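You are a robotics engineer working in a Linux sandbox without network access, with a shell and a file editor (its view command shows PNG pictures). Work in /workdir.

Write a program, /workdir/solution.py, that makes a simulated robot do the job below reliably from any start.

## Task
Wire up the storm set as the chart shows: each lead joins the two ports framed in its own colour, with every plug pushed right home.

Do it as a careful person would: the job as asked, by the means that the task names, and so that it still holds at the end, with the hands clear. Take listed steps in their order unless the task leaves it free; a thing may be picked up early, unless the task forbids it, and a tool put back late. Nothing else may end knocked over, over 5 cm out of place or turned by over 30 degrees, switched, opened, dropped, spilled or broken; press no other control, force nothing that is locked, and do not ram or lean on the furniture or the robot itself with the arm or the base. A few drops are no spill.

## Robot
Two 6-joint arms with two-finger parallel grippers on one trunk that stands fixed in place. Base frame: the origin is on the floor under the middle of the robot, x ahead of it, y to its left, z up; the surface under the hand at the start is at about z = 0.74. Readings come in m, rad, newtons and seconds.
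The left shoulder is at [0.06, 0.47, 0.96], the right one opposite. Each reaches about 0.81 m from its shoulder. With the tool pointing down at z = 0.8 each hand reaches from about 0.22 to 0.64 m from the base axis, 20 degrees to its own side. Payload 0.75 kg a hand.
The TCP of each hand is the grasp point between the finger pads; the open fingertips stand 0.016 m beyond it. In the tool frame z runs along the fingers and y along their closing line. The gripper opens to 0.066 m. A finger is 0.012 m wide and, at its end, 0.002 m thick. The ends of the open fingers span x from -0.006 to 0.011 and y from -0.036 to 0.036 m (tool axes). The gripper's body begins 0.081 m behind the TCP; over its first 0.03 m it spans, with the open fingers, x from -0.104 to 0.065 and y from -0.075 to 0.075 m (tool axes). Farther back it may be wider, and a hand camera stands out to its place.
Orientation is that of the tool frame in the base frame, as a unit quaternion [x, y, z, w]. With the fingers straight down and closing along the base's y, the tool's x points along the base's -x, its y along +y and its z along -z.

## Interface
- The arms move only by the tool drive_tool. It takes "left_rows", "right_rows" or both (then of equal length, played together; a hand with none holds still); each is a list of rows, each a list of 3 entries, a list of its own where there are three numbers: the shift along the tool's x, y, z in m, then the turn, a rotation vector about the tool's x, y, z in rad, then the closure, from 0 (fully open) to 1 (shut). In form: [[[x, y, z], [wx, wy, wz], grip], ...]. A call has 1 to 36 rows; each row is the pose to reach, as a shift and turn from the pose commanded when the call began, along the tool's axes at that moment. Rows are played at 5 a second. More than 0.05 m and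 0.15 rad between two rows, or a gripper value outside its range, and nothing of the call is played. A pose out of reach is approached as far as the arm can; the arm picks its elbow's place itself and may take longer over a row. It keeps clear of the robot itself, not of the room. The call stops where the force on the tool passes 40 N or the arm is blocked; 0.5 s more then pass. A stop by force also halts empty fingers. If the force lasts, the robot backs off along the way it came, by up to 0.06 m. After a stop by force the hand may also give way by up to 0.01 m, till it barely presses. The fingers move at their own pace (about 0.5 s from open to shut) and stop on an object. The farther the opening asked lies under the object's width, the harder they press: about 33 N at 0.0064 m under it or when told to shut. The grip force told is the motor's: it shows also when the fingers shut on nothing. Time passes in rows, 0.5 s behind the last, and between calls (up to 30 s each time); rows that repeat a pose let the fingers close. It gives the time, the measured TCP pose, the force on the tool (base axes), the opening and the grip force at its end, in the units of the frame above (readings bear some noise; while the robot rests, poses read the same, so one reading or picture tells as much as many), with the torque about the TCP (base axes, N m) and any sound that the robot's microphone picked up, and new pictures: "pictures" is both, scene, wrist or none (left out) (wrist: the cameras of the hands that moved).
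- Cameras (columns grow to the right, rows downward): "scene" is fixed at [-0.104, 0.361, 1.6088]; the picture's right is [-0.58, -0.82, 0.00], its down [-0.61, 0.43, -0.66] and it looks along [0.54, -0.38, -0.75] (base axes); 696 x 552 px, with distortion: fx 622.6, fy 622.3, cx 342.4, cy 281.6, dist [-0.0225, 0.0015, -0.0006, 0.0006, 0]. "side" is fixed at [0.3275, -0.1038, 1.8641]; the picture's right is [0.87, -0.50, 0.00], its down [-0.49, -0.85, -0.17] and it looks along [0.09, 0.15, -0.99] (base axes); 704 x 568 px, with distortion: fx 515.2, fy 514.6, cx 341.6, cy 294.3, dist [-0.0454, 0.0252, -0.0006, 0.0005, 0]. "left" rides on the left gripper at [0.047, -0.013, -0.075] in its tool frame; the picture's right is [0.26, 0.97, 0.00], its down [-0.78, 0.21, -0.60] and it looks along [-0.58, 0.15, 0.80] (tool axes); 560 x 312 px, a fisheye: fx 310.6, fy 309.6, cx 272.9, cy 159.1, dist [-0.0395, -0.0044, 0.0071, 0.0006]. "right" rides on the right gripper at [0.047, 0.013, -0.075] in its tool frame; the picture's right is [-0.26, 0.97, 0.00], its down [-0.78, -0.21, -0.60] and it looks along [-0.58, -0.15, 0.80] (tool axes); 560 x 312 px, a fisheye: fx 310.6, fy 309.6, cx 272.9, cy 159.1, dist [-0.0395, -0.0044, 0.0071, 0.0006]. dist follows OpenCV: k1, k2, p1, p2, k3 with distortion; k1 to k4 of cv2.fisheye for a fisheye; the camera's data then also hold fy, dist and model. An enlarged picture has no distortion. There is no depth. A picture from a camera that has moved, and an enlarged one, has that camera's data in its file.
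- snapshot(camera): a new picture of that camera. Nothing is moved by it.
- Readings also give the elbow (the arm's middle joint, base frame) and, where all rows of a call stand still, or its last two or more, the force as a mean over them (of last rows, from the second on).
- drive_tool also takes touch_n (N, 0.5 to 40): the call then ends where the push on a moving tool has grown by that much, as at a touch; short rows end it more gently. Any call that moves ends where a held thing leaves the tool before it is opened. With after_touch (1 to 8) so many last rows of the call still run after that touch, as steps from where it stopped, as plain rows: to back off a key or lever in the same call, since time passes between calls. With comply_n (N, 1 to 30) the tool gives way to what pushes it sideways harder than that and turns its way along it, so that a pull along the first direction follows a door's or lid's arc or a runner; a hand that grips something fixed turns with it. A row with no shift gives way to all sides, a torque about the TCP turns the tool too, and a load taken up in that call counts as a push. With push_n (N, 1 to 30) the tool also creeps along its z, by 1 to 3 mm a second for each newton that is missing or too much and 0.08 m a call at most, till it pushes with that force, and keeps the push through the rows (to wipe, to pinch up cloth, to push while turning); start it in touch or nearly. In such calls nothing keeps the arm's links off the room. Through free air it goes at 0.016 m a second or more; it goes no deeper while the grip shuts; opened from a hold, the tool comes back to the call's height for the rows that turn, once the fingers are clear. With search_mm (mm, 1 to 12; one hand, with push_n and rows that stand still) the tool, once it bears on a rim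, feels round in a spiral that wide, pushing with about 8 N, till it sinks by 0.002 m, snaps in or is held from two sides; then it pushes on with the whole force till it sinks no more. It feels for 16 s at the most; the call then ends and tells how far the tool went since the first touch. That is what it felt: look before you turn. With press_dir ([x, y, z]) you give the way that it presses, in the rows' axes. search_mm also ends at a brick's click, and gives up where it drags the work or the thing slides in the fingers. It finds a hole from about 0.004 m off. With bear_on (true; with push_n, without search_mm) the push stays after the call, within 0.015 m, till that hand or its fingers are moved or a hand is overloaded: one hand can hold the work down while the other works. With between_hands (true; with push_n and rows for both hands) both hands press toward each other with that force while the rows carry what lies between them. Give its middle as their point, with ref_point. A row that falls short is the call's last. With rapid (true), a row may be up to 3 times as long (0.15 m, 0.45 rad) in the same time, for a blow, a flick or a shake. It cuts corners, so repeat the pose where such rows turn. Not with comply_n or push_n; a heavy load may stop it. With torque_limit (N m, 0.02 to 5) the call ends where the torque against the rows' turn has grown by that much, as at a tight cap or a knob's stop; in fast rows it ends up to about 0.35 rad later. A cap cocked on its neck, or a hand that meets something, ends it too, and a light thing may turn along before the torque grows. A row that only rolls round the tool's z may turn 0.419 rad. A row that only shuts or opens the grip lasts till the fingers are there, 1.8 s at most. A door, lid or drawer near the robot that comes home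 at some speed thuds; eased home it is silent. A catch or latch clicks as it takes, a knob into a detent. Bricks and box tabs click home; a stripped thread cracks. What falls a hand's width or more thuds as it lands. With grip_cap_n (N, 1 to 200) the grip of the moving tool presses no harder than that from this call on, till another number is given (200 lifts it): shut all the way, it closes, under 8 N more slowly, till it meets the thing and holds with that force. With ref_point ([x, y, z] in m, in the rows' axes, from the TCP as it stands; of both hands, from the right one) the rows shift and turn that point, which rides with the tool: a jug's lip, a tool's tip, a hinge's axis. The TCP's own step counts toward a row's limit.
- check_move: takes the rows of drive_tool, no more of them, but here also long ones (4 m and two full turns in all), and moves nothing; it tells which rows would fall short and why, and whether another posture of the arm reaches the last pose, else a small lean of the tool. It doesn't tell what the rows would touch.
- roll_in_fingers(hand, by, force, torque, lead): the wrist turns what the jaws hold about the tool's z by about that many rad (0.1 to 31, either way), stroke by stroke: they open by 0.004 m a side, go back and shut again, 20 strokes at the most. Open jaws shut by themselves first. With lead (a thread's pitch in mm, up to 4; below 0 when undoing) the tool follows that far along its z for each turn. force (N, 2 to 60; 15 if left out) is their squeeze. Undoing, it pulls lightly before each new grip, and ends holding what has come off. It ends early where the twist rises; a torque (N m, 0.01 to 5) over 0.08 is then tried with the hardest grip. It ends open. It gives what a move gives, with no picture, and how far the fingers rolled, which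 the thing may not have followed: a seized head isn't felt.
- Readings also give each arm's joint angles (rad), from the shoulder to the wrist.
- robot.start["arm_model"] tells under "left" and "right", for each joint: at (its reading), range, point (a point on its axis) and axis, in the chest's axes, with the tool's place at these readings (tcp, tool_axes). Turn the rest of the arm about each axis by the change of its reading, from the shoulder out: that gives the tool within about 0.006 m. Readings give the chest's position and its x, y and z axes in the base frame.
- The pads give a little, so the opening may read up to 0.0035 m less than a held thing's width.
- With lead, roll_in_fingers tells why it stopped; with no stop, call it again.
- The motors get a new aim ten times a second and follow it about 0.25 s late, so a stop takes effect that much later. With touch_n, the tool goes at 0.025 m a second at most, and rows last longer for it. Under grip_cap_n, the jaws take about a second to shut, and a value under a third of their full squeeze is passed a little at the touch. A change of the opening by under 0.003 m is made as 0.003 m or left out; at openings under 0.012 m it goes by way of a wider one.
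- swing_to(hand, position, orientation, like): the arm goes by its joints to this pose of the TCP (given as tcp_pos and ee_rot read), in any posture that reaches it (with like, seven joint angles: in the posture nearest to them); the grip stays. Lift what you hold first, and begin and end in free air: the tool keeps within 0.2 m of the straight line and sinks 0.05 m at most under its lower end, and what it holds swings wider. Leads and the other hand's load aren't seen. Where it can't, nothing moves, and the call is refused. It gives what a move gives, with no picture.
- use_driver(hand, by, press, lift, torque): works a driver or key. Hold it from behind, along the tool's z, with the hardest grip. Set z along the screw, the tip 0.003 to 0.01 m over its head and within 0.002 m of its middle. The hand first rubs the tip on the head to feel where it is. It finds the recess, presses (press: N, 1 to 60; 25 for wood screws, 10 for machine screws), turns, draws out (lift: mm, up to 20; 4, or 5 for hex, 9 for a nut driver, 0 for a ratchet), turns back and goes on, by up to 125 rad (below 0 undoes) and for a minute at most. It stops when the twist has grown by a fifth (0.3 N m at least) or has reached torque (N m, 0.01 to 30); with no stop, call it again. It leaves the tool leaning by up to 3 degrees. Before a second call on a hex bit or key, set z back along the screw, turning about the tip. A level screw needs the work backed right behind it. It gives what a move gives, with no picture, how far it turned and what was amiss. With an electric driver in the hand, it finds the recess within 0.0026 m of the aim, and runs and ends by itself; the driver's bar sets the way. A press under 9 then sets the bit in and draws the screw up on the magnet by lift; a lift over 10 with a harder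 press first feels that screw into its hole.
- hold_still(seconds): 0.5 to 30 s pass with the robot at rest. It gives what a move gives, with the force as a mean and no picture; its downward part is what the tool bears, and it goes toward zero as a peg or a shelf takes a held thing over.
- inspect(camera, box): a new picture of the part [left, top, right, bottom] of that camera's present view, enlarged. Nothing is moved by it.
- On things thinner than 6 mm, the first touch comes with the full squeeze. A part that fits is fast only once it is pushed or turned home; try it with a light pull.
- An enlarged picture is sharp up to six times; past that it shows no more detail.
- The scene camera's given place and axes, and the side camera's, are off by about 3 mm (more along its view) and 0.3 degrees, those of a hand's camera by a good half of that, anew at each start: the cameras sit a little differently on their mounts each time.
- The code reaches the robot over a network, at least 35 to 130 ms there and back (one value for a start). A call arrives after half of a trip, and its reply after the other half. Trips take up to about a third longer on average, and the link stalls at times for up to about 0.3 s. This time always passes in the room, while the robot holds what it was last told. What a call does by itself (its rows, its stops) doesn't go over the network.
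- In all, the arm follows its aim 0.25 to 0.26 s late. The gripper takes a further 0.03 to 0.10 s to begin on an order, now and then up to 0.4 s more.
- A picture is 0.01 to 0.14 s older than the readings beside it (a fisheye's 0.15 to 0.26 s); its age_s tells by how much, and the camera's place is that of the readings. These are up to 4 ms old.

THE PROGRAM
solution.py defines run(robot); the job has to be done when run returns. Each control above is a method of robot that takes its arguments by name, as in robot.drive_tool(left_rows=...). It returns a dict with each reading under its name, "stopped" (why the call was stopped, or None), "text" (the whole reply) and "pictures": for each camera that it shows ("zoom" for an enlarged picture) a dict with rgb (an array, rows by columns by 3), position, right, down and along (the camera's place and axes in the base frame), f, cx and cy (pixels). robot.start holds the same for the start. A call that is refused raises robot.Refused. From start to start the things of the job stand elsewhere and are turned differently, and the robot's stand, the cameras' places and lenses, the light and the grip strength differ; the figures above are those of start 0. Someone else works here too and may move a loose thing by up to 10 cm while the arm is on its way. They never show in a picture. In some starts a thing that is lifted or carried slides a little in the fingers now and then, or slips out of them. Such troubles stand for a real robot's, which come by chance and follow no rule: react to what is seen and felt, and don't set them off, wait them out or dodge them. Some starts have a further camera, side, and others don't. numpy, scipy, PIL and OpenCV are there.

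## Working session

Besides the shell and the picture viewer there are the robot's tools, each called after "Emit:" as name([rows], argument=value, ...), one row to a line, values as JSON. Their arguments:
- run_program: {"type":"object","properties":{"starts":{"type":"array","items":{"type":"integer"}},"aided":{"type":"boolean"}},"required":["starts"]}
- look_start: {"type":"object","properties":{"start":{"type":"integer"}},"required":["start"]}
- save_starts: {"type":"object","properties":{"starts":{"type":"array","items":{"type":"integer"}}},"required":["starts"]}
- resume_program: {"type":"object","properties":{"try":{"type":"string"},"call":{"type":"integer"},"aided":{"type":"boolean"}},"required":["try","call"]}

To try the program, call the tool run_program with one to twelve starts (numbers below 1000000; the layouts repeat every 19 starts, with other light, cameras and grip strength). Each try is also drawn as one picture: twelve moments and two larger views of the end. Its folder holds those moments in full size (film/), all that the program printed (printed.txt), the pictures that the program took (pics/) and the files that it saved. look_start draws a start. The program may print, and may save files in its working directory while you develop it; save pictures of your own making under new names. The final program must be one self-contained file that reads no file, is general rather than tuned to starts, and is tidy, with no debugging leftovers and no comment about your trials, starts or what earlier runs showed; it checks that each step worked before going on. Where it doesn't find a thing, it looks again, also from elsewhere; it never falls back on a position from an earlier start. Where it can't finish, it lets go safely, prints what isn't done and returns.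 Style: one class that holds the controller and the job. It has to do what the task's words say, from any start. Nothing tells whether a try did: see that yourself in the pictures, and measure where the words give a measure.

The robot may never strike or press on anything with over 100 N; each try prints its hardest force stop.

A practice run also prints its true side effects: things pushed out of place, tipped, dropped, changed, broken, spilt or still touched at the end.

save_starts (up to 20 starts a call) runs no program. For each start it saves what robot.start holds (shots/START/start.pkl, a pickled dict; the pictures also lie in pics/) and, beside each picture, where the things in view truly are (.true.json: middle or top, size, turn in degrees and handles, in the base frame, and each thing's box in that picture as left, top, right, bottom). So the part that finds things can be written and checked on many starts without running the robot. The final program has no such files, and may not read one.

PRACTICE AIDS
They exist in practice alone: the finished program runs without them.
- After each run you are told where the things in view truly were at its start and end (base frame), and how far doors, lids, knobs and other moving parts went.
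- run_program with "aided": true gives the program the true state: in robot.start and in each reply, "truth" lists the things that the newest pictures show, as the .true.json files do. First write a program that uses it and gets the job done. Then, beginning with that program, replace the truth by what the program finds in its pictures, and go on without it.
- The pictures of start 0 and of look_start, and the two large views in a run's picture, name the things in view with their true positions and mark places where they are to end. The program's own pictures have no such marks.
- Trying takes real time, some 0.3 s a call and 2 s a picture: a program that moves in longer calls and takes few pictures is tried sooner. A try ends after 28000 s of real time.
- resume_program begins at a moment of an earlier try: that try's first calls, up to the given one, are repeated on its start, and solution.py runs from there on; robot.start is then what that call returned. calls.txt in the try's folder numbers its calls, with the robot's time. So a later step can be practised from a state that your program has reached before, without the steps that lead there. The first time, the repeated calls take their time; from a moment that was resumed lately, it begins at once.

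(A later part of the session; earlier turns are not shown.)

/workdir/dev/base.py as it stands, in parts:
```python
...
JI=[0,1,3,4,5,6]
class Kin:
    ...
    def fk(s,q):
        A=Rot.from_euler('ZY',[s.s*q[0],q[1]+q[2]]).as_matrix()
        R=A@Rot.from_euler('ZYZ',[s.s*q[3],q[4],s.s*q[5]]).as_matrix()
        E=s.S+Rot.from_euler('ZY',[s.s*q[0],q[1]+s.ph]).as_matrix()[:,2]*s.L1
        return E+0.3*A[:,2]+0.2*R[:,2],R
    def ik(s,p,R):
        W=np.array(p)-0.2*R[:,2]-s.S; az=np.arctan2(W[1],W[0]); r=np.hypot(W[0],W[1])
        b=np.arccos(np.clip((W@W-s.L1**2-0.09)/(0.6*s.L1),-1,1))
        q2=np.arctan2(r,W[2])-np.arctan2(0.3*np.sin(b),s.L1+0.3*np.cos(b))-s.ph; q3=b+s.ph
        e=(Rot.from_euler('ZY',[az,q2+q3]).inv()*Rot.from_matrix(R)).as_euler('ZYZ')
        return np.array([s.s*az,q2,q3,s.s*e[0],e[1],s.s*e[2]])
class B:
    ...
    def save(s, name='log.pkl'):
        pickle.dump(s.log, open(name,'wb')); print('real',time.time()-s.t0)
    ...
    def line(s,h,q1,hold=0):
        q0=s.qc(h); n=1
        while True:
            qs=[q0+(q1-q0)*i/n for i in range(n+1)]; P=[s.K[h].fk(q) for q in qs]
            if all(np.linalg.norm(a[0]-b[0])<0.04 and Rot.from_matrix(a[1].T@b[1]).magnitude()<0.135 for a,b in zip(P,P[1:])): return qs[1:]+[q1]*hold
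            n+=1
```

Emit:
run_program(starts=[0,1,3,5,7,9], aided=true)

```text
start 0: the program crashed; ended at 76 s after 62 calls; force stops 0; side effects: none; picture: runs/005_start0/film.png
truly, at the start (base frame, m): yellow lead middle [0.476, 0.256, 0.743]; yellow round plug middle [0.474, 0.404, 0.747], turned 1.0 degrees; yellow round plug middle [0.478, 0.108, 0.747], turned -179.0 degrees; red lead middle [0.326, 0.181, 0.743]; red round plug middle [0.343, 0.328, 0.747], turned -6.0 degrees; red round plug middle [0.31, 0.033, 0.747], turned 174.0 degrees; white lead middle [0.47, -0.193, 0.744]; white flat plug middle [0.428, -0.022, 0.747], turned 10.0 degrees; white round plug middle [0.497, -0.367, 0.747], turned 180.0 degrees; blue lead middle [0.467, -0.168, 0.743]; blue flat plug middle [0.494, 0.016, 0.747], turned -5.0 degrees; blue round plug middle [0.443, -0.352, 0.747], turned 178.0 degrees; green lead middle [0.356, -0.196, 0.743]; green flat plug middle [0.354, 0.007, 0.747], turned 0.0 degrees; green round plug middle [0.357, -0.399, 0.747], turned -180.0 degrees
truly, at the end (base frame, m): yellow lead middle [0.476, 0.256, 0.743]; yellow round plug middle [0.474, 0.404, 0.747], turned 1.0 degrees; yellow round plug middle [0.478, 0.108, 0.747], turned -179.0 degrees; red lead middle [0.326, 0.181, 0.743]; red round plug middle [0.31, 0.033, 0.747], turned 174.0 degrees; white lead middle [0.47, -0.193, 0.744]; white flat plug middle [0.428, -0.022, 0.747], turned 10.0 degrees; white round plug middle [0.497, -0.367, 0.747], turned 180.0 degrees; blue lead middle [0.467, -0.168, 0.743]; blue flat plug middle [0.494, 0.016, 0.747], turned -5.0 degrees; blue round plug middle [0.443, -0.352, 0.747], turned 178.0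 degrees; green lead middle [0.356, -0.196, 0.743]; green flat plug middle [0.354, 0.007, 0.747], turned 0.0 degrees; green round plug middle [0.357, -0.399, 0.747], turned -180.0 degrees; wiring chart middle [0.807, 0.091, 0.928], turned -78.0 degrees
6  -0.2 -11.1] dq [ 5. 35. -4. -3.  3. 11.] F [4.2, -1.6, -1.6] w 0.0659 0.1  t 22.4
13  r cmd [ 0.4  -0.4   0.82] err [ -5.   -0.7 -11.8] dq [ 1. 35.  2. -0. -4. -1.] F [3.6, 1.6, -2.8] w 0.0659 0.0  t 22.4
14  l cmd [0.41 0.26 0.8 ] err [-4.4  5.3 -4. ] dq [-3.  3. 17. -7.  3. 10.] F [-2.9, 2.5, 2.6] w 0.0659 0.0  t 24.3
14  r cmd [ 0.41 -0.26  0.8 ] err [-4.3 -3.6 -4.7] dq [  1.   6.  12. -12.   1.  19.] F [-1.3, -2.3, 2.5] w 0.0659 0.1  t 24.3
15  l cmd [0.41 0.11 0.8 ] err [-2.8  5.1 -5.8] dq [-3.  4. 13.  8. -5. -8.] F [-1.5, 4.4, 2.2] w 0.0659 0.0  t 26.1
15  r cmd [ 0.41 -0.11  0.8 ] err [-1.1 -5.  -6.3] dq [-5.  9.  8.  4. -5. -8.] F [-2.4, -4.0, 1.4] w 0.0659 0.0  t 26.1
58 dither l cmd [0.42 0.12 0.83] err [ -4.2   4.5 -13.1] dq [ 0. 22.  8.  9. -2. -3.] F [-0.9, 0.9, 0.8] w 0.0659 0.1  t 66.8
58 dither r cmd [ 0.42 -0.12  0.83] err [ -3.4  -4.5 -12.5] dq [-2. 22.  8.  0. -4.  6.] F [0.7, 1.3, 0.2] w 0.0659 0.0  t 66.8
60 dither l cmd [0.42 0.12 0.83] err [ -3.8   5.7 -13.6] dq [-2. 22. 10.  0. -2.  4.] F [-0.7, 0.0, -0.5] w 0.0659 0.1  t 75.3
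60 dither r cmd [ 0.42 -0.12  0.83] err [ -4.   -3.8 -13.7] dq [ -2.  22.   8.   9.  -6. -10.] F [-0.2, 0.5, -1.1] w 0.0659 0.1  t 75.3
real 123.0840470790863
ended 00:52:14
Traceback (most recent call last):
  File "solution.py", line 27, in run
    b.both({h:[q0[h]+A*(1-i/34)*[1,1,-1,-1][i%4]*np.array([1,1,-1,1,1,-1]) for i in range(35)]+[q0[h]] for h in H} if k<2 else {h:[q0[h]+2*A*(1-i/34)*[1,-1][i%2]*np.array([1,1,-1,1,1,-1]) for i in range(35)]+[q0[h]] for h in H}); b.log[-1]['tag']='dith'+name
    ~~~~~~^^^^^^^^^^^^^^^^^^^^^^^^^^^^^^^^^^^^^^^^^^^^^^^^^^^^^^^^^^^^^^^^^^^^^^^^^^^^^^^^^^^^^^^^^^^^^^^^^^^^^^^^^^^^^^^^^^^^^^^^^^^^^^^^^^^^^^^^^^^^^^^^^^^^^^^^^^^^^^^^^^^^^^^^^^^^^^^^^^^^^^^^^^^^^^^^^^^^^^^^^^^^^^^^^^^^^^^^^^
  File "/workdir/dev/base.py", line 67, in both
    o=s.call('drive_tool',**a,**k)
  File "/workdir/dev/base.py", line 32, in call
    t=time.time(); o = getattr(s.r, name)(**k)
                       ~~~~~~~~~~~~~~~~~~^^^^^
Refused: row 1 steps farther than a row can; nothing moved

start 1: the program crashed; ended at 81 s after 62 calls; force stops 0; side effects: none; picture: runs/005_start1/film.png
truly, at the start (base frame, m): yellow lead middle [0.422, 0.192, 0.743]; yellow round plug middle [0.43, 0.34, 0.747], turned -3.0 degrees; yellow round plug middle [0.415, 0.044, 0.747], turned 177.0 degrees; red lead middle [0.296, 0.156, 0.743]; red round plug middle [0.319, 0.303, 0.747], turned -9.0 degrees; red round plug middle [0.272, 0.01, 0.747], turned 171.0 degrees; white lead middle [0.431, -0.242, 0.743]; white flat plug middle [0.433, -0.067, 0.747], turned -1.0 degrees; white round plug middle [0.43, -0.418, 0.747], turned 179.0 degrees; blue lead middle [0.378, -0.193, 0.744]; blue flat plug middle [0.358, -0.01, 0.747],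 turned 9.0 degrees; blue round plug middle [0.444, -0.353, 0.747], turned -135.0 degrees; green lead middle [0.355, -0.3, 0.744]; green flat plug middle [0.311, -0.104, 0.747], turned 17.0 degrees; green round plug middle [0.379, -0.501, 0.747], turned -170.0 degrees; wiring chart middle [0.706, -0.059, 0.928], turned -79.0 degrees
truly, at the end (base frame, m): yellow lead middle [0.422, 0.192, 0.743]; yellow round plug middle [0.43, 0.34, 0.747], turned -3.0 degrees; yellow round plug middle [0.415, 0.044, 0.747], turned 177.0 degrees; red lead middle [0.296, 0.156, 0.743]; red round plug middle [0.319, 0.303, 0.747], turned -9.0 degrees; red round plug middle [0.272, 0.01, 0.747], turned 171.0 degrees; white lead middle [0.431, -0.242, 0.743]; white flat plug middle [0.433, -0.067, 0.747], turned -1.0 degrees; white round plug middle [0.43, -0.418, 0.747], turned 179.0 degrees; blue lead middle [0.378, -0.193, 0.744]; blue flat plug middle [0.358, -0.01, 0.747], turned 9.0 degrees; blue round plug middle [0.444, -0.353, 0.747], turned -135.0 degrees; green lead middle [0.355, -0.3, 0.744]; green flat plug middle [0.311, -0.104, 0.747], turned 17.0 degrees; green round plug middle [0.379, -0.501, 0.747], turned -170.0 degrees; wiring chart middle [0.706, -0.059, 0.928], turned -79.0 degrees
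q [ 3. 38.  3. -5. -8.  8.] F [4.7, -2.4, -1.9] w 0.0659 0.2  t 23.5
13  r cmd [ 0.4  -0.4   0.82] err [ -6.5   2.1 -11.1] dq [ 15.  30.   7. -21.  -6.  36.] F [4.3, 1.0, -1.7] w 0.0659 0.0  t 23.5
14  l cmd [0.41 0.26 0.8 ] err [-2.9  5.2 -3.6] dq [-4.  3. 12. -4.  3.  3.] F [-1.6, 1.9, 2.7] w 0.0659 0.1  t 25.6
14  r cmd [ 0.41 -0.26  0.8 ] err [-3.3 -7.2 -3.5] dq [-11.   1.  13.  16.  -1. -19.] F [-3.0, -2.6, 1.9] w 0.0659 0.1  t 25.6
15  l cmd [0.41 0.11 0.8 ] err [-1.6  6.7 -5.4] dq [ -7.  -0.  19.  -3. -12.   1.] F [-2.2, 3.6, 2.5] w 0.0659 0.1  t 27.4
15  r cmd [ 0.41 -0.11  0.8 ] err [-0.1 -4.6 -4.2] dq [ -7.   4.   6.   9.  -5. -15.] F [-1.9, -5.0, 1.5] w 0.0659 0.0  t 27.4
58 dither l cmd [0.42 0.12 0.83] err [ -3.3   4.7 -12.1] dq [-2. 20.  8.  0. -2. -1.] F [0.7, 1.0, 0.4] w 0.0659 0.0  t 71.2
58 dither r cmd [ 0.42 -0.12  0.83] err [ -3.6  -4.8 -13.3] dq [-2. 24.  7.  7.  1. -6.] F [-1.3, -0.5, -0.8] w 0.0659 0.2  t 71.2
60 dither l cmd [0.42 0.12 0.83] err [ -3.7   4.6 -12.7] dq [ 0. 22.  8.  2. -2.  6.] F [-0.9, -1.6, -0.8] w 0.0659 0.0  t 80.0
60 dither r cmd [ 0.42 -0.12  0.83] err [ -3.7  -4.8 -12.3] dq [-2. 22.  8.  3.  0.  1.] F [-1.5, -1.6, -0.5] w 0.0659 0.0  t 80.0
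real 136.6587691307068
ended 00:53:11
Traceback (most recent call last):
  File "solution.py", line 27, in run
    b.both({h:[q0[h]+A*(1-i/34)*[1,1,-1,-1][i%4]*np.array([1,1,-1,1,1,-1]) for i in range(35)]+[q0[h]] for h in H} if k<2 else {h:[q0[h]+2*A*(1-i/34)*[1,-1][i%2]*np.array([1,1,-1,1,1,-1]) for i in range(35)]+[q0[h]] for h in H}); b.log[-1]['tag']='dith'+name
    ~~~~~~^^^^^^^^^^^^^^^^^^^^^^^^^^^^^^^^^^^^^^^^^^^^^^^^^^^^^^^^^^^^^^^^^^^^^^^^^^^^^^^^^^^^^^^^^^^^^^^^^^^^^^^^^^^^^^^^^^^^^^^^^^^^^^^^^^^^^^^^^^^^^^^^^^^^^^^^^^^^^^^^^^^^^^^^^^^^^^^^^^^^^^^^^^^^^^^^^^^^^^^^^^^^^^^^^^^^^^^^^^
  File "/workdir/dev/base.py", line 67, in both
    o=s.call('drive_tool',**a,**k)
  File "/workdir/dev/base.py", line 32, in call
    t=time.time(); o = getattr(s.r, name)(**k)
                       ~~~~~~~~~~~~~~~~~~^^^^^
Refused: row 1 steps farther than a row can; nothing moved

start 3: the program crashed; ended at 81 s after 62 calls; force stops 0; side effects: none; picture: runs/005_start3/film.png
truly, at the start (base frame, m): yellow lead middle [0.403, 0.311, 0.743]; yellow round plug middle [0.378, 0.457, 0.747], turned 10.0 degrees; yellow round plug middle [0.428, 0.165, 0.747], turned -170.0 degrees; red lead middle [0.272, 0.296, 0.743]; red round plug middle [0.282, 0.444, 0.747], turned -4.0 degrees; red round plug middle [0.262, 0.148, 0.747], turned 176.0 degrees; white lead middle [0.423, -0.121, 0.743]; white flat plug middle [0.436, 0.054, 0.747], turned -4.0 degrees; white round plug middle [0.411, -0.296, 0.747], turned 176.0 degrees; blue lead middle [0.362, -0.088, 0.743]; blue flat plug middle [0.356, 0.1, 0.747], turned 2.0 degrees; blue round plug middle [0.367, -0.276, 0.747], turned -178.0 degrees; green lead middle [0.339, -0.206, 0.743]; green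 flat plug middle [0.284, -0.011, 0.747], turned 16.0 degrees; green round plug middle [0.395, -0.401, 0.747], turned -164.0 degrees
truly, at the end (base frame, m): yellow lead middle [0.403, 0.311, 0.743]; yellow round plug middle [0.378, 0.457, 0.747], turned 10.0 degrees; yellow round plug middle [0.428, 0.165, 0.747], turned -170.0 degrees; red lead middle [0.272, 0.296, 0.743]; red round plug middle [0.282, 0.444, 0.747], turned -4.0 degrees; red round plug middle [0.262, 0.148, 0.747], turned 176.0 degrees; white lead middle [0.423, -0.121, 0.743]; white flat plug middle [0.436, 0.054, 0.747], turned -4.0 degrees; white round plug middle [0.411, -0.296, 0.747], turned 176.0 degrees; blue lead middle [0.362, -0.088, 0.743]; blue flat plug middle [0.356, 0.1, 0.747], turned 2.0 degrees; blue round plug middle [0.367, -0.276, 0.747], turned -178.0 degrees; green lead middle [0.339, -0.206, 0.743]; green flat plug middle [0.284, -0.011, 0.747], turned 16.0 degrees; green round plug middle [0.395, -0.401, 0.747], turned -164.0 degrees; wiring chart middle [0.769, 0.048, 0.928], turned -85.0 degrees
 dq [  6.  35.  -2. -14.   6.  16.] F [4.4, -1.3, -2.6] w 0.066 0.0  t 23.5
13  r cmd [ 0.4  -0.4   0.82] err [-4.6 -0.5 -8. ] dq [  6.  23.   0. -15.   6.  22.] F [4.0, 1.6, -1.8] w 0.066 0.1  t 23.5
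14  l cmd [0.41 0.26 0.8 ] err [-3.4  4.2 -3.5] dq [ -3.   3.  10.  12.   4. -12.] F [-1.8, 3.0, 2.3] w 0.066 0.0  t 25.5
14  r cmd [ 0.41 -0.26  0.8 ] err [-4.5 -4.5 -2.4] dq [ -1.  -1.  13.  14.   4. -16.] F [-2.9, -2.8, 1.8] w 0.066 0.1  t 25.5
15  l cmd [0.41 0.11 0.8 ] err [ 0.1  5.3 -6.2] dq [-10.   5.  10.   4. -12.  -9.] F [-1.8, 3.5, 1.4] w 0.066 0.0  t 27.4
15  r cmd [ 0.41 -0.11  0.8 ] err [-2.9 -5.2 -5.3] dq [ -3.   2.  12.  13.  -5. -11.] F [-1.9, -3.7, 1.3] w 0.066 0.0  t 27.4
58 dither l cmd [0.42 0.12 0.83] err [ -3.5   3.9 -12.3] dq [-2. 20.  7.  7. -2. -6.] F [0.5, -1.0, -0.5] w 0.066 0.0  t 70.9
58 dither r cmd [ 0.42 -0.12  0.83] err [ -3.   -3.1 -11.2] dq [-2. 20.  5.  7. -4. -8.] F [0.6, 0.2, 0.3] w 0.066 0.1  t 70.9
60 dither l cmd [0.42 0.12 0.83] err [ -3.6   4.4 -13.4] dq [ 0. 24.  7.  5.  0.  1.] F [1.1, -1.5, -0.6] w 0.066 0.1  t 79.6
60 dither r cmd [ 0.42 -0.12  0.83] err [ -3.2  -5.1 -13.3] dq [-2. 24.  7.  2.  1.  2.] F [-0.8, -0.9, -1.4] w 0.066 0.1  t 79.6
real 131.84949707984924
ended 00:52:20
Traceback (most recent call last):
  File "solution.py", line 27, in run
    b.both({h:[q0[h]+A*(1-i/34)*[1,1,-1,-1][i%4]*np.array([1,1,-1,1,1,-1]) for i in range(35)]+[q0[h]] for h in H} if k<2 else {h:[q0[h]+2*A*(1-i/34)*[1,-1][i%2]*np.array([1,1,-1,1,1,-1]) for i in range(35)]+[q0[h]] for h in H}); b.log[-1]['tag']='dith'+name
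    ~~~~~~^^^^^^^^^^^^^^^^^^^^^^^^^^^^^^^^^^^^^^^^^^^^^^^^^^^^^^^^^^^^^^^^^^^^^^^^^^^^^^^^^^^^^^^^^^^^^^^^^^^^^^^^^^^^^^^^^^^^^^^^^^^^^^^^^^^^^^^^^^^^^^^^^^^^^^^^^^^^^^^^^^^^^^^^^^^^^^^^^^^^^^^^^^^^^^^^^^^^^^^^^^^^^^^^^^^^^^^^^^
  File "/workdir/dev/base.py", line 67, in both
    o=s.call('drive_tool',**a,**k)
  File "/workdir/dev/base.py", line 32, in call
    t=time.time(); o = getattr(s.r, name)(**k)
                       ~~~~~~~~~~~~~~~~~~^^^^^
Refused: row 1 steps farther than a row can; nothing moved

start 5: the program crashed; ended at 78 s after 62 calls; force stops 4, the hardest at 56 N; side effects: none; picture: runs/005_start5/film.png
truly, at the start (base frame, m): yellow lead middle [0.328, 0.163, 0.743]; yellow round plug middle [0.329, 0.311, 0.747], turned 0.0 degrees; yellow round plug middle [0.327, 0.015, 0.747], turned 180.0 degrees; red lead middle [0.25, 0.117, 0.743]; red round plug middle [0.248, 0.265, 0.747], turned 1.0 degrees; red round plug middle [0.252, -0.032, 0.747], turned -179.0 degrees; white lead middle [0.358, -0.336, 0.743]; white flat plug middle [0.371, -0.161, 0.747], turned -4.0 degrees; white round plug middle [0.345, -0.511, 0.747], turned 176.0 degrees; blue lead middle [0.279, -0.318, 0.743]; blue flat plug middle [0.283, -0.13, 0.747], turned -1.0 degrees; blue round plug middle [0.275, -0.506, 0.747], turned 179.0 degrees; green lead middle [0.224, -0.25, 0.743]; green flat plug middle [0.217, -0.047, 0.747], turned 2.0 degrees; green round plug middle [0.231, -0.453, 0.747], turned -178.0 degrees; wiring chart middle [0.68, -0.05, 0.928], turned -94.0 degrees
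truly, at the end (base frame, m): yellow lead middle [0.328, 0.163, 0.743]; yellow round plug middle [0.329, 0.311, 0.747], turned 0.0 degrees; yellow round plug middle [0.327, 0.015, 0.747], turned 180.0 degrees; red lead middle [0.25, 0.117, 0.743]; red round plug middle [0.248, 0.265, 0.747], turned 1.0 degrees; red round plug middle [0.252, -0.032, 0.747], turned -179.0 degrees; white lead middle [0.358, -0.336, 0.743]; white flat plug middle [0.371, -0.161, 0.747], turned -4.0 degrees; white round plug middle [0.345, -0.511, 0.747], turned 176.0 degrees; blue lead middle [0.279, -0.318, 0.743]; blue flat plug middle [0.283, -0.13, 0.747], turned -1.0 degrees; blue round plug middle [0.275, -0.506, 0.747], turned 179.0 degrees; green lead middle [0.224, -0.25, 0.743]; green flat plug middle [0.217, -0.047, 0.747], turned 2.0 degrees; green round plug middle [0.231, -0.453, 0.747], turned -178.0 degrees; wiring chart middle [0.68, -0.05, 0.928], turned -94.0 degrees
mmanded pose is now the measured one t 24.8
15  l cmd [0.41 0.11 0.8 ] err [  2.  172.1  -8.6] dq [-365. -234.  392.  154. -250. -364.] F [2.9, -2.4, -3.0] w 0.0659 0.2 stopped in row 3 (right hand): the force on the tool passed its limit at 47 N (the readings are from after the stop); the commanded pose is now the measured one t 25.8
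15  r cmd [ 0.41 -0.11  0.8 ] err [   0.2 -200.2    0.9] dq [-401. -279.  425.  165. -190. -379.] F [-6.0, 0.2, -0.1] w 0.0608 0.0 stopped in row 3 (right hand): the force on the tool passed its limit at 47 N (the readings are from after the stop); the commanded pose is now the measured one t 25.8
58 dither l cmd [0.42 0.12 0.83] err [  1.6 170.5  -5.3] dq [-365. -223.  326.  326. -112. -568.] F [-15.9, 11.8, -25.9] w 0.0659 0.0  t 67.8
58 dither r cmd [ 0.42 -0.12  0.83] err [  -8.4 -203.     2.2] dq [-417. -282.  382.  347.  -68. -579.] F [1.8, 1.7, -8.0] w 0.0659 0.2  t 67.8
60 dither l cmd [0.42 0.12 0.83] err [-10.5 163.   13.7] dq [-356. -294.  343.  440.  -88. -685.] F [-0.1, 0.8, -1.0] w 0.0659 0.1  t 76.5
60 dither r cmd [ 0.42 -0.12  0.83] err [ -10.3 -187.3  -17.1] dq [-384. -224.  382.  302. -131. -603.] F [-1.2, -0.7, 0.0] w 0.0659 0.1  t 76.5
real 134.65392780303955
ended 00:52:26
Traceback (most recent call last):
  File "solution.py", line 27, in run
    b.both({h:[q0[h]+A*(1-i/34)*[1,1,-1,-1][i%4]*np.array([1,1,-1,1,1,-1]) for i in range(35)]+[q0[h]] for h in H} if k<2 else {h:[q0[h]+2*A*(1-i/34)*[1,-1][i%2]*np.array([1,1,-1,1,1,-1]) for i in range(35)]+[q0[h]] for h in H}); b.log[-1]['tag']='dith'+name
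    ~~~~~~^^^^^^^^^^^^^^^^^^^^^^^^^^^^^^^^^^^^^^^^^^^^^^^^^^^^^^^^^^^^^^^^^^^^^^^^^^^^^^^^^^^^^^^^^^^^^^^^^^^^^^^^^^^^^^^^^^^^^^^^^^^^^^^^^^^^^^^^^^^^^^^^^^^^^^^^^^^^^^^^^^^^^^^^^^^^^^^^^^^^^^^^^^^^^^^^^^^^^^^^^^^^^^^^^^^^^^^^^^
  File "/workdir/dev/base.py", line 67, in both
    o=s.call('drive_tool',**a,**k)
  File "/workdir/dev/base.py", line 32, in call
    t=time.time(); o = getattr(s.r, name)(**k)
                       ~~~~~~~~~~~~~~~~~~^^^^^
Refused: row 1 steps farther than a row can; nothing moved

start 7: the program crashed; ended at 80 s after 62 calls; force stops 0; side effects: none; picture: runs/005_start7/film.png
truly, at the start (base frame, m): yellow lead middle [0.458, 0.34, 0.744]; yellow round plug middle [0.512, 0.475, 0.747], turned -19.0 degrees; yellow round plug middle [0.428, 0.194, 0.747], turned 164.0 degrees; red lead middle [0.341, 0.288, 0.743]; red round plug middle [0.354, 0.436, 0.747], turned -5.0 degrees; red round plug middle [0.328, 0.14, 0.747], turned 175.0 degrees; white lead middle [0.435, -0.102, 0.743]; white flat plug middle [0.427, 0.073, 0.747], turned 3.0 degrees; white round plug middle [0.444, -0.278, 0.747], turned -177.0 degrees; blue lead middle [0.345, -0.206, 0.743]; blue flat plug middle [0.343, -0.018, 0.747], turned 0.0 degrees; blue round plug middle [0.346, -0.395, 0.747], turned -180.0 degrees; green lead middle [0.389, -0.27, 0.743]; green flat plug middle [0.406, -0.068, 0.747], turned -5.0 degrees; green round plug middle [0.372, -0.473, 0.747], turned 175.0 degrees; wiring chart middle [0.727, 0.07, 0.928], turned -102.0 degrees
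truly, at the end (base frame, m): yellow lead middle [0.458, 0.34, 0.744]; yellow round plug middle [0.512, 0.475, 0.747], turned -19.0 degrees; yellow round plug middle [0.428, 0.194, 0.747], turned 164.0 degrees; red lead middle [0.341, 0.288, 0.743]; red round plug middle [0.354, 0.436, 0.747], turned -5.0 degrees; red round plug middle [0.328, 0.14, 0.747], turned 175.0 degrees; white lead middle [0.435, -0.102, 0.743]; white flat plug middle [0.427, 0.073, 0.747], turned 3.0 degrees; white round plug middle [0.444, -0.278, 0.747], turned -177.0 degrees; blue lead middle [0.345, -0.206, 0.743]; blue flat plug middle [0.343, -0.018, 0.747], turned 0.0 degrees; blue round plug middle [0.346, -0.395, 0.747], turned -180.0 degrees; green lead middle [0.389, -0.27, 0.743]; green flat plug middle [0.406, -0.068, 0.747], turned -5.0 degrees; green round plug middle [0.372, -0.473, 0.747], turned 175.0 degrees; wiring chart middle [0.727, 0.07, 0.928], turned -102.0 degrees
2] err [ -4.6  -0.3 -12. ] dq [  6.  37.   0. -12.  -2.  16.] F [5.2, -0.9, -2.1] w 0.066 0.0  t 23.1
13  r cmd [ 0.4  -0.4   0.82] err [ -4.8   0.1 -12.5] dq [ 5. 40. -5. -3.  5. 11.] F [5.3, 1.8, -3.1] w 0.066 0.1  t 23.1
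14  l cmd [0.41 0.26 0.8 ] err [-4.1  5.8 -3.8] dq [-4.  1. 17. -9. -1.  8.] F [-2.5, 2.2, 1.9] w 0.066 0.0  t 25.1
14  r cmd [ 0.41 -0.26  0.8 ] err [-5.4 -4.9 -3.5] dq [ 1. -1. 19. -4.  3. 10.] F [-3.2, -3.6, 2.5] w 0.066 0.1  t 25.1
15  l cmd [0.41 0.11 0.8 ] err [-1.5  5.4 -5. ] dq [-5.  4. 13. -1. -7. -2.] F [-1.7, 4.4, 2.5] w 0.066 0.1  t 27.0
15  r cmd [ 0.41 -0.11  0.8 ] err [-3.  -3.9 -4.8] dq [-1.  4. 12.  8. -4. -6.] F [-3.0, -5.2, 2.1] w 0.066 0.1  t 27.0
58 dither l cmd [0.42 0.12 0.83] err [ -3.6   3.9 -11.3] dq [ 2. 20.  8. -4.  1.  8.] F [0.0, -0.7, -0.1] w 0.066 0.1  t 70.0
58 dither r cmd [ 0.42 -0.12  0.83] err [ -3.5  -3.8 -12.4] dq [ 0. 22.  7.  2. -2. -1.] F [-0.5, 0.4, 0.4] w 0.066 0.1  t 70.0
60 dither l cmd [0.42 0.12 0.83] err [ -3.1   4.  -12.2] dq [ 0. 22.  7.  0. -2. -1.] F [-0.5, -0.2, -0.9] w 0.066 0.0  t 78.8
60 dither r cmd [ 0.42 -0.12  0.83] err [ -4.5  -5.2 -14.8] dq [-2. 24. 10.  9. -2. -8.] F [0.3, -0.4, -0.4] w 0.066 0.1  t 78.8
real 136.16483998298645
ended 00:53:13
Traceback (most recent call last):
  File "solution.py", line 27, in run
    b.both({h:[q0[h]+A*(1-i/34)*[1,1,-1,-1][i%4]*np.array([1,1,-1,1,1,-1]) for i in range(35)]+[q0[h]] for h in H} if k<2 else {h:[q0[h]+2*A*(1-i/34)*[1,-1][i%2]*np.array([1,1,-1,1,1,-1]) for i in range(35)]+[q0[h]] for h in H}); b.log[-1]['tag']='dith'+name
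    ~~~~~~^^^^^^^^^^^^^^^^^^^^^^^^^^^^^^^^^^^^^^^^^^^^^^^^^^^^^^^^^^^^^^^^^^^^^^^^^^^^^^^^^^^^^^^^^^^^^^^^^^^^^^^^^^^^^^^^^^^^^^^^^^^^^^^^^^^^^^^^^^^^^^^^^^^^^^^^^^^^^^^^^^^^^^^^^^^^^^^^^^^^^^^^^^^^^^^^^^^^^^^^^^^^^^^^^^^^^^^^^^
  File "/workdir/dev/base.py", line 67, in both
    o=s.call('drive_tool',**a,**k)
  File "/workdir/dev/base.py", line 32, in call
    t=time.time(); o = getattr(s.r, name)(**k)
                       ~~~~~~~~~~~~~~~~~~^^^^^
Refused: row 1 steps farther than a row can; nothing moved

start 9: the program crashed; ended at 79 s after 62 calls; force stops 0; side effects: none; picture: runs/005_start9/film.png
truly, at the start (base frame, m): yellow lead middle [0.42, 0.273, 0.743]; yellow round plug middle [0.444, 0.418, 0.747], turned -5.0 degrees; yellow round plug middle [0.397, 0.129, 0.747], turned 176.0 degrees; red lead middle [0.425, 0.284, 0.744]; red round plug middle [0.377, 0.425, 0.747], turned 17.0 degrees; red round plug middle [0.466, 0.141, 0.747], turned -169.0 degrees; white lead middle [0.474, -0.181, 0.743]; white flat plug middle [0.484, -0.006, 0.747], turned -3.0 degrees; white round plug middle [0.465, -0.357, 0.747], turned 177.0 degrees; blue lead middle [0.417, -0.177, 0.743]; blue flat plug middle [0.419, 0.011, 0.747], turned -1.0 degrees; blue round plug middle [0.415, -0.365, 0.747], turned 179.0 degrees; green lead middle [0.369, -0.289, 0.743]; green flat plug middle [0.361, -0.086, 0.747], turned 2.0 degrees; green round plug middle [0.377, -0.492, 0.747], turned -178.0 degrees; wiring chart middle [0.735, 0.039, 0.928], turned -94.0 degrees
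truly, at the end (base frame, m): yellow lead middle [0.42, 0.273, 0.743]; yellow round plug middle [0.444, 0.418, 0.747], turned -5.0 degrees; yellow round plug middle [0.397, 0.129, 0.747], turned 176.0 degrees; red lead middle [0.425, 0.284, 0.744]; red round plug middle [0.377, 0.425, 0.747], turned 17.0 degrees; red round plug middle [0.466, 0.141, 0.747], turned -169.0 degrees; white lead middle [0.474, -0.181, 0.743]; white flat plug middle [0.484, -0.006, 0.747], turned -3.0 degrees; white round plug middle [0.465, -0.357, 0.747], turned 177.0 degrees; blue lead middle [0.417, -0.177, 0.743]; blue flat plug middle [0.419, 0.011, 0.747], turned -1.0 degrees; blue round plug middle [0.415, -0.365, 0.747], turned 179.0 degrees; green lead middle [0.369, -0.289, 0.743]; green flat plug middle [0.361, -0.086, 0.747], turned 2.0 degrees; green round plug middle [0.377, -0.492, 0.747], turned -178.0 degrees; wiring chart middle [0.735, 0.039, 0.928], turned -94.0 degrees
rr [ -3.7   0.  -10.1] dq [ 5. 35. -9. -1. 12.  3.] F [4.6, -1.5, -2.9] w 0.066 0.1  t 22.7
13  r cmd [ 0.4  -0.4   0.82] err [ -4.3   0.5 -10.1] dq [ 10.  31.  -2. -17.   5.  20.] F [4.4, 1.3, -1.7] w 0.066 0.1  t 22.7
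14  l cmd [0.41 0.26 0.8 ] err [-4.6  5.  -3.5] dq [-3.  1. 15.  9.  3. -7.] F [-3.1, 2.3, 2.3] w 0.066 0.1  t 24.7
14  r cmd [ 0.41 -0.26  0.8 ] err [-4.5 -5.7 -4.7] dq [ -6.   3.  15.  10.  -3. -12.] F [-2.7, -2.5, 2.3] w 0.066 0.1  t 24.7
15  l cmd [0.41 0.11 0.8 ] err [-3.4  4.3 -6.4] dq [-1.  5. 13.  4. -7.  1.] F [-2.6, 4.6, 1.7] w 0.066 0.1  t 26.5
15  r cmd [ 0.41 -0.11  0.8 ] err [-2.3 -5.7 -5.7] dq [-5.  2. 17.  2. -9. -4.] F [-2.6, -4.6, 1.7] w 0.066 0.1  t 26.5
58 dither l cmd [0.42 0.12 0.83] err [ -4.    4.1 -13. ] dq [ 0. 22.  8.  5. -4. -3.] F [-0.3, -0.1, -0.5] w 0.066 0.1  t 68.9
58 dither r cmd [ 0.42 -0.12  0.83] err [ -2.7  -4.5 -12.2] dq [ 0. 22.  7. -4.  1.  2.] F [0.8, -1.2, 0.0] w 0.066 0.1  t 68.9
60 dither l cmd [0.42 0.12 0.83] err [ -3.5   4.  -12.8] dq [ 0. 24.  5.  9.  1. -3.] F [0.5, -1.3, 0.8] w 0.066 0.1  t 77.5
60 dither r cmd [ 0.42 -0.12  0.83] err [ -2.5  -3.3 -11.1] dq [ 0. 20.  7. -4. -6.  9.] F [1.7, 3.1, -0.2] w 0.066 0.0  t 77.5
real 126.36789441108704
ended 00:52:18
Traceback (most recent call last):
  File "solution.py", line 27, in run
    b.both({h:[q0[h]+A*(1-i/34)*[1,1,-1,-1][i%4]*np.array([1,1,-1,1,1,-1]) for i in range(35)]+[q0[h]] for h in H} if k<2 else {h:[q0[h]+2*A*(1-i/34)*[1,-1][i%2]*np.array([1,1,-1,1,1,-1]) for i in range(35)]+[q0[h]] for h in H}); b.log[-1]['tag']='dith'+name
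    ~~~~~~^^^^^^^^^^^^^^^^^^^^^^^^^^^^^^^^^^^^^^^^^^^^^^^^^^^^^^^^^^^^^^^^^^^^^^^^^^^^^^^^^^^^^^^^^^^^^^^^^^^^^^^^^^^^^^^^^^^^^^^^^^^^^^^^^^^^^^^^^^^^^^^^^^^^^^^^^^^^^^^^^^^^^^^^^^^^^^^^^^^^^^^^^^^^^^^^^^^^^^^^^^^^^^^^^^^^^^^^^^
  File "/workdir/dev/base.py", line 67, in both
    o=s.call('drive_tool',**a,**k)
  File "/workdir/dev/base.py", line 32, in call
    t=time.time(); o = getattr(s.r, name)(**k)
                       ~~~~~~~~~~~~~~~~~~^^^^^
Refused: row 1 steps farther than a row can; nothing moved
```

```bash
cd /workdir; for R in $(ls -d runs/* | tail -6); do echo $R; grep -h 'began\|ended\|real' $R/printed.txt | tr '\n' ' '; echo; done
```

```text
runs/005_start0
began 00:50:11 real 123.0840470790863 ended 00:52:14 
runs/005_start1
began 00:50:54 real 136.6587691307068 ended 00:53:11 
runs/005_start3
began 00:50:08 real 131.84949707984924 ended 00:52:20 
runs/005_start5
began 00:50:12 real 134.65392780303955 ended 00:52:26 
runs/005_start7
began 00:50:57 real 136.16483998298645 ended 00:53:13 
runs/005_start9
began 00:50:12 real 126.36789441108704 ended 00:52:18 
```

```bash
cd /workdir; cat > dev/a9.py <<'EOF'
import pickle,sys,warnings,time; sys.path.insert(0,'dev'); warnings.simplefilter('ignore')
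from base import *
from PIL import Image, ImageDraw
np.set_printoptions(precision=2, suppress=True, linewidth=200)
def jac(K,q):
    p,R=K.fk(q); return np.array([np.r_[(K.fk(q+1e-6*e)[0]-p),Rot.from_matrix(K.fk(q+1e-6*e)[1]@R.T).as_rotvec()]/1e-6 for e in np.eye(6)]).T
im=Image.new('RGB',(1800,900),'white'); D=ImageDraw.Draw(im); cols=['red','blue','green','black','orange','purple','gray','cyan','magenta','brown']; n=0
X=[];Y=[];T=[]
for st in (0,1,3,7,9):
    L=pickle.load(open(f'runs/005_start{st}/log.pkl','rb'))
    for h in ('left','right'):
        K=Kin(h); S=[o for o in L if o.get('tag')=='triB']
        qc=np.array([K.ik(*o['cmd'][h]) for o in S]); q=np.array([o[h+'_joint angles'] for o in S])[:,JI]; e=(q-qc)*1e3
        for j in range(6):
            ox,oy=(j%3)*600,(j//3)*450; D.line([(ox,oy+225),(ox+590,oy+225)],'gray'); 
            for g in range(-50,51,10): D.line([(ox,oy+225-4*g),(ox+590,oy+225-4*g)],(225,225,225))
            D.line([(ox+i*14,oy+225-4*v) for i,v in enumerate(e[:,j])],cols[n])
            if n==0: D.line([(ox+i*14,oy+225-2e3*v) for i,v in enumerate(qc[:,j]-qc[:,j].mean())],'black',3)
        n+=1
        if h=='right':
            for o,ee,qq in zip(S,e,q):
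                Jm=jac(K,qq); X.append(np.r_[ee,1]); F=np.r_[o[h+'_contact_force'],o[h+'_torque']]; Y.append(F); T.append(Jm.T@F)
im.save('v/m.png'); X=np.array(X);Y=np.array(Y);T=np.array(T)
A=np.linalg.lstsq(X,Y,rcond=None)[0]; print('F per mrad\n',A.T.round(3),'\nres',(Y-X@A).std(0))
A=np.linalg.lstsq(X,T,rcond=None)[0]; print('tau per rad\n',(A.T*1e3).round(0),'\nres',(T-X@A).std(0)); print(Jm)
EOF
python3 dev/a9.py
```

```text
F per mrad
 [[-0.07  0.07 -0.19 -0.07 -0.06 -0.01 -0.22]
 [-0.01  0.09 -0.29 -0.09 -0.1  -0.   -0.  ]
 [ 0.01 -0.12 -0.02  0.01  0.04  0.03  2.21]
 [ 0.    0.    0.    0.   -0.01 -0.   -0.03]
 [-0.   -0.    0.    0.   -0.    0.    0.01]
 [ 0.01  0.    0.   -0.   -0.01 -0.   -0.03]] 
res [0.88 1.25 0.6  0.07 0.03 0.06]
tau per rad
 [[   26.     9.   -38.    -9.   -22.    -2.    21.]
 [    1.    41.    59.    12.    12.    -9. -1048.]
 [   14.   -10.   132.    40.    44.    -2.  -549.]
 [    4.    -1.    23.    10.     6.     1.  -115.]
 [   -3.   -20.    55.    18.    33.     4.    67.]
 [   -2.    -1.     1.     2.     1.     2.    10.]] 
res [0.28 0.32 0.51 0.1  0.21 0.03]
[[-0.34 -0.08 -0.21 -0.1   0.    0.  ]
 [ 0.36 -0.11 -0.3  -0.01 -0.2   0.  ]
 [ 0.   -0.49 -0.29 -0.07  0.01 -0.  ]
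 [-0.   -0.81 -0.81  0.43 -0.82  0.58]
 [-0.    0.58  0.58  0.61 -0.05 -0.03]
 [ 1.   -0.   -0.   -0.67 -0.58 -0.82]]
```

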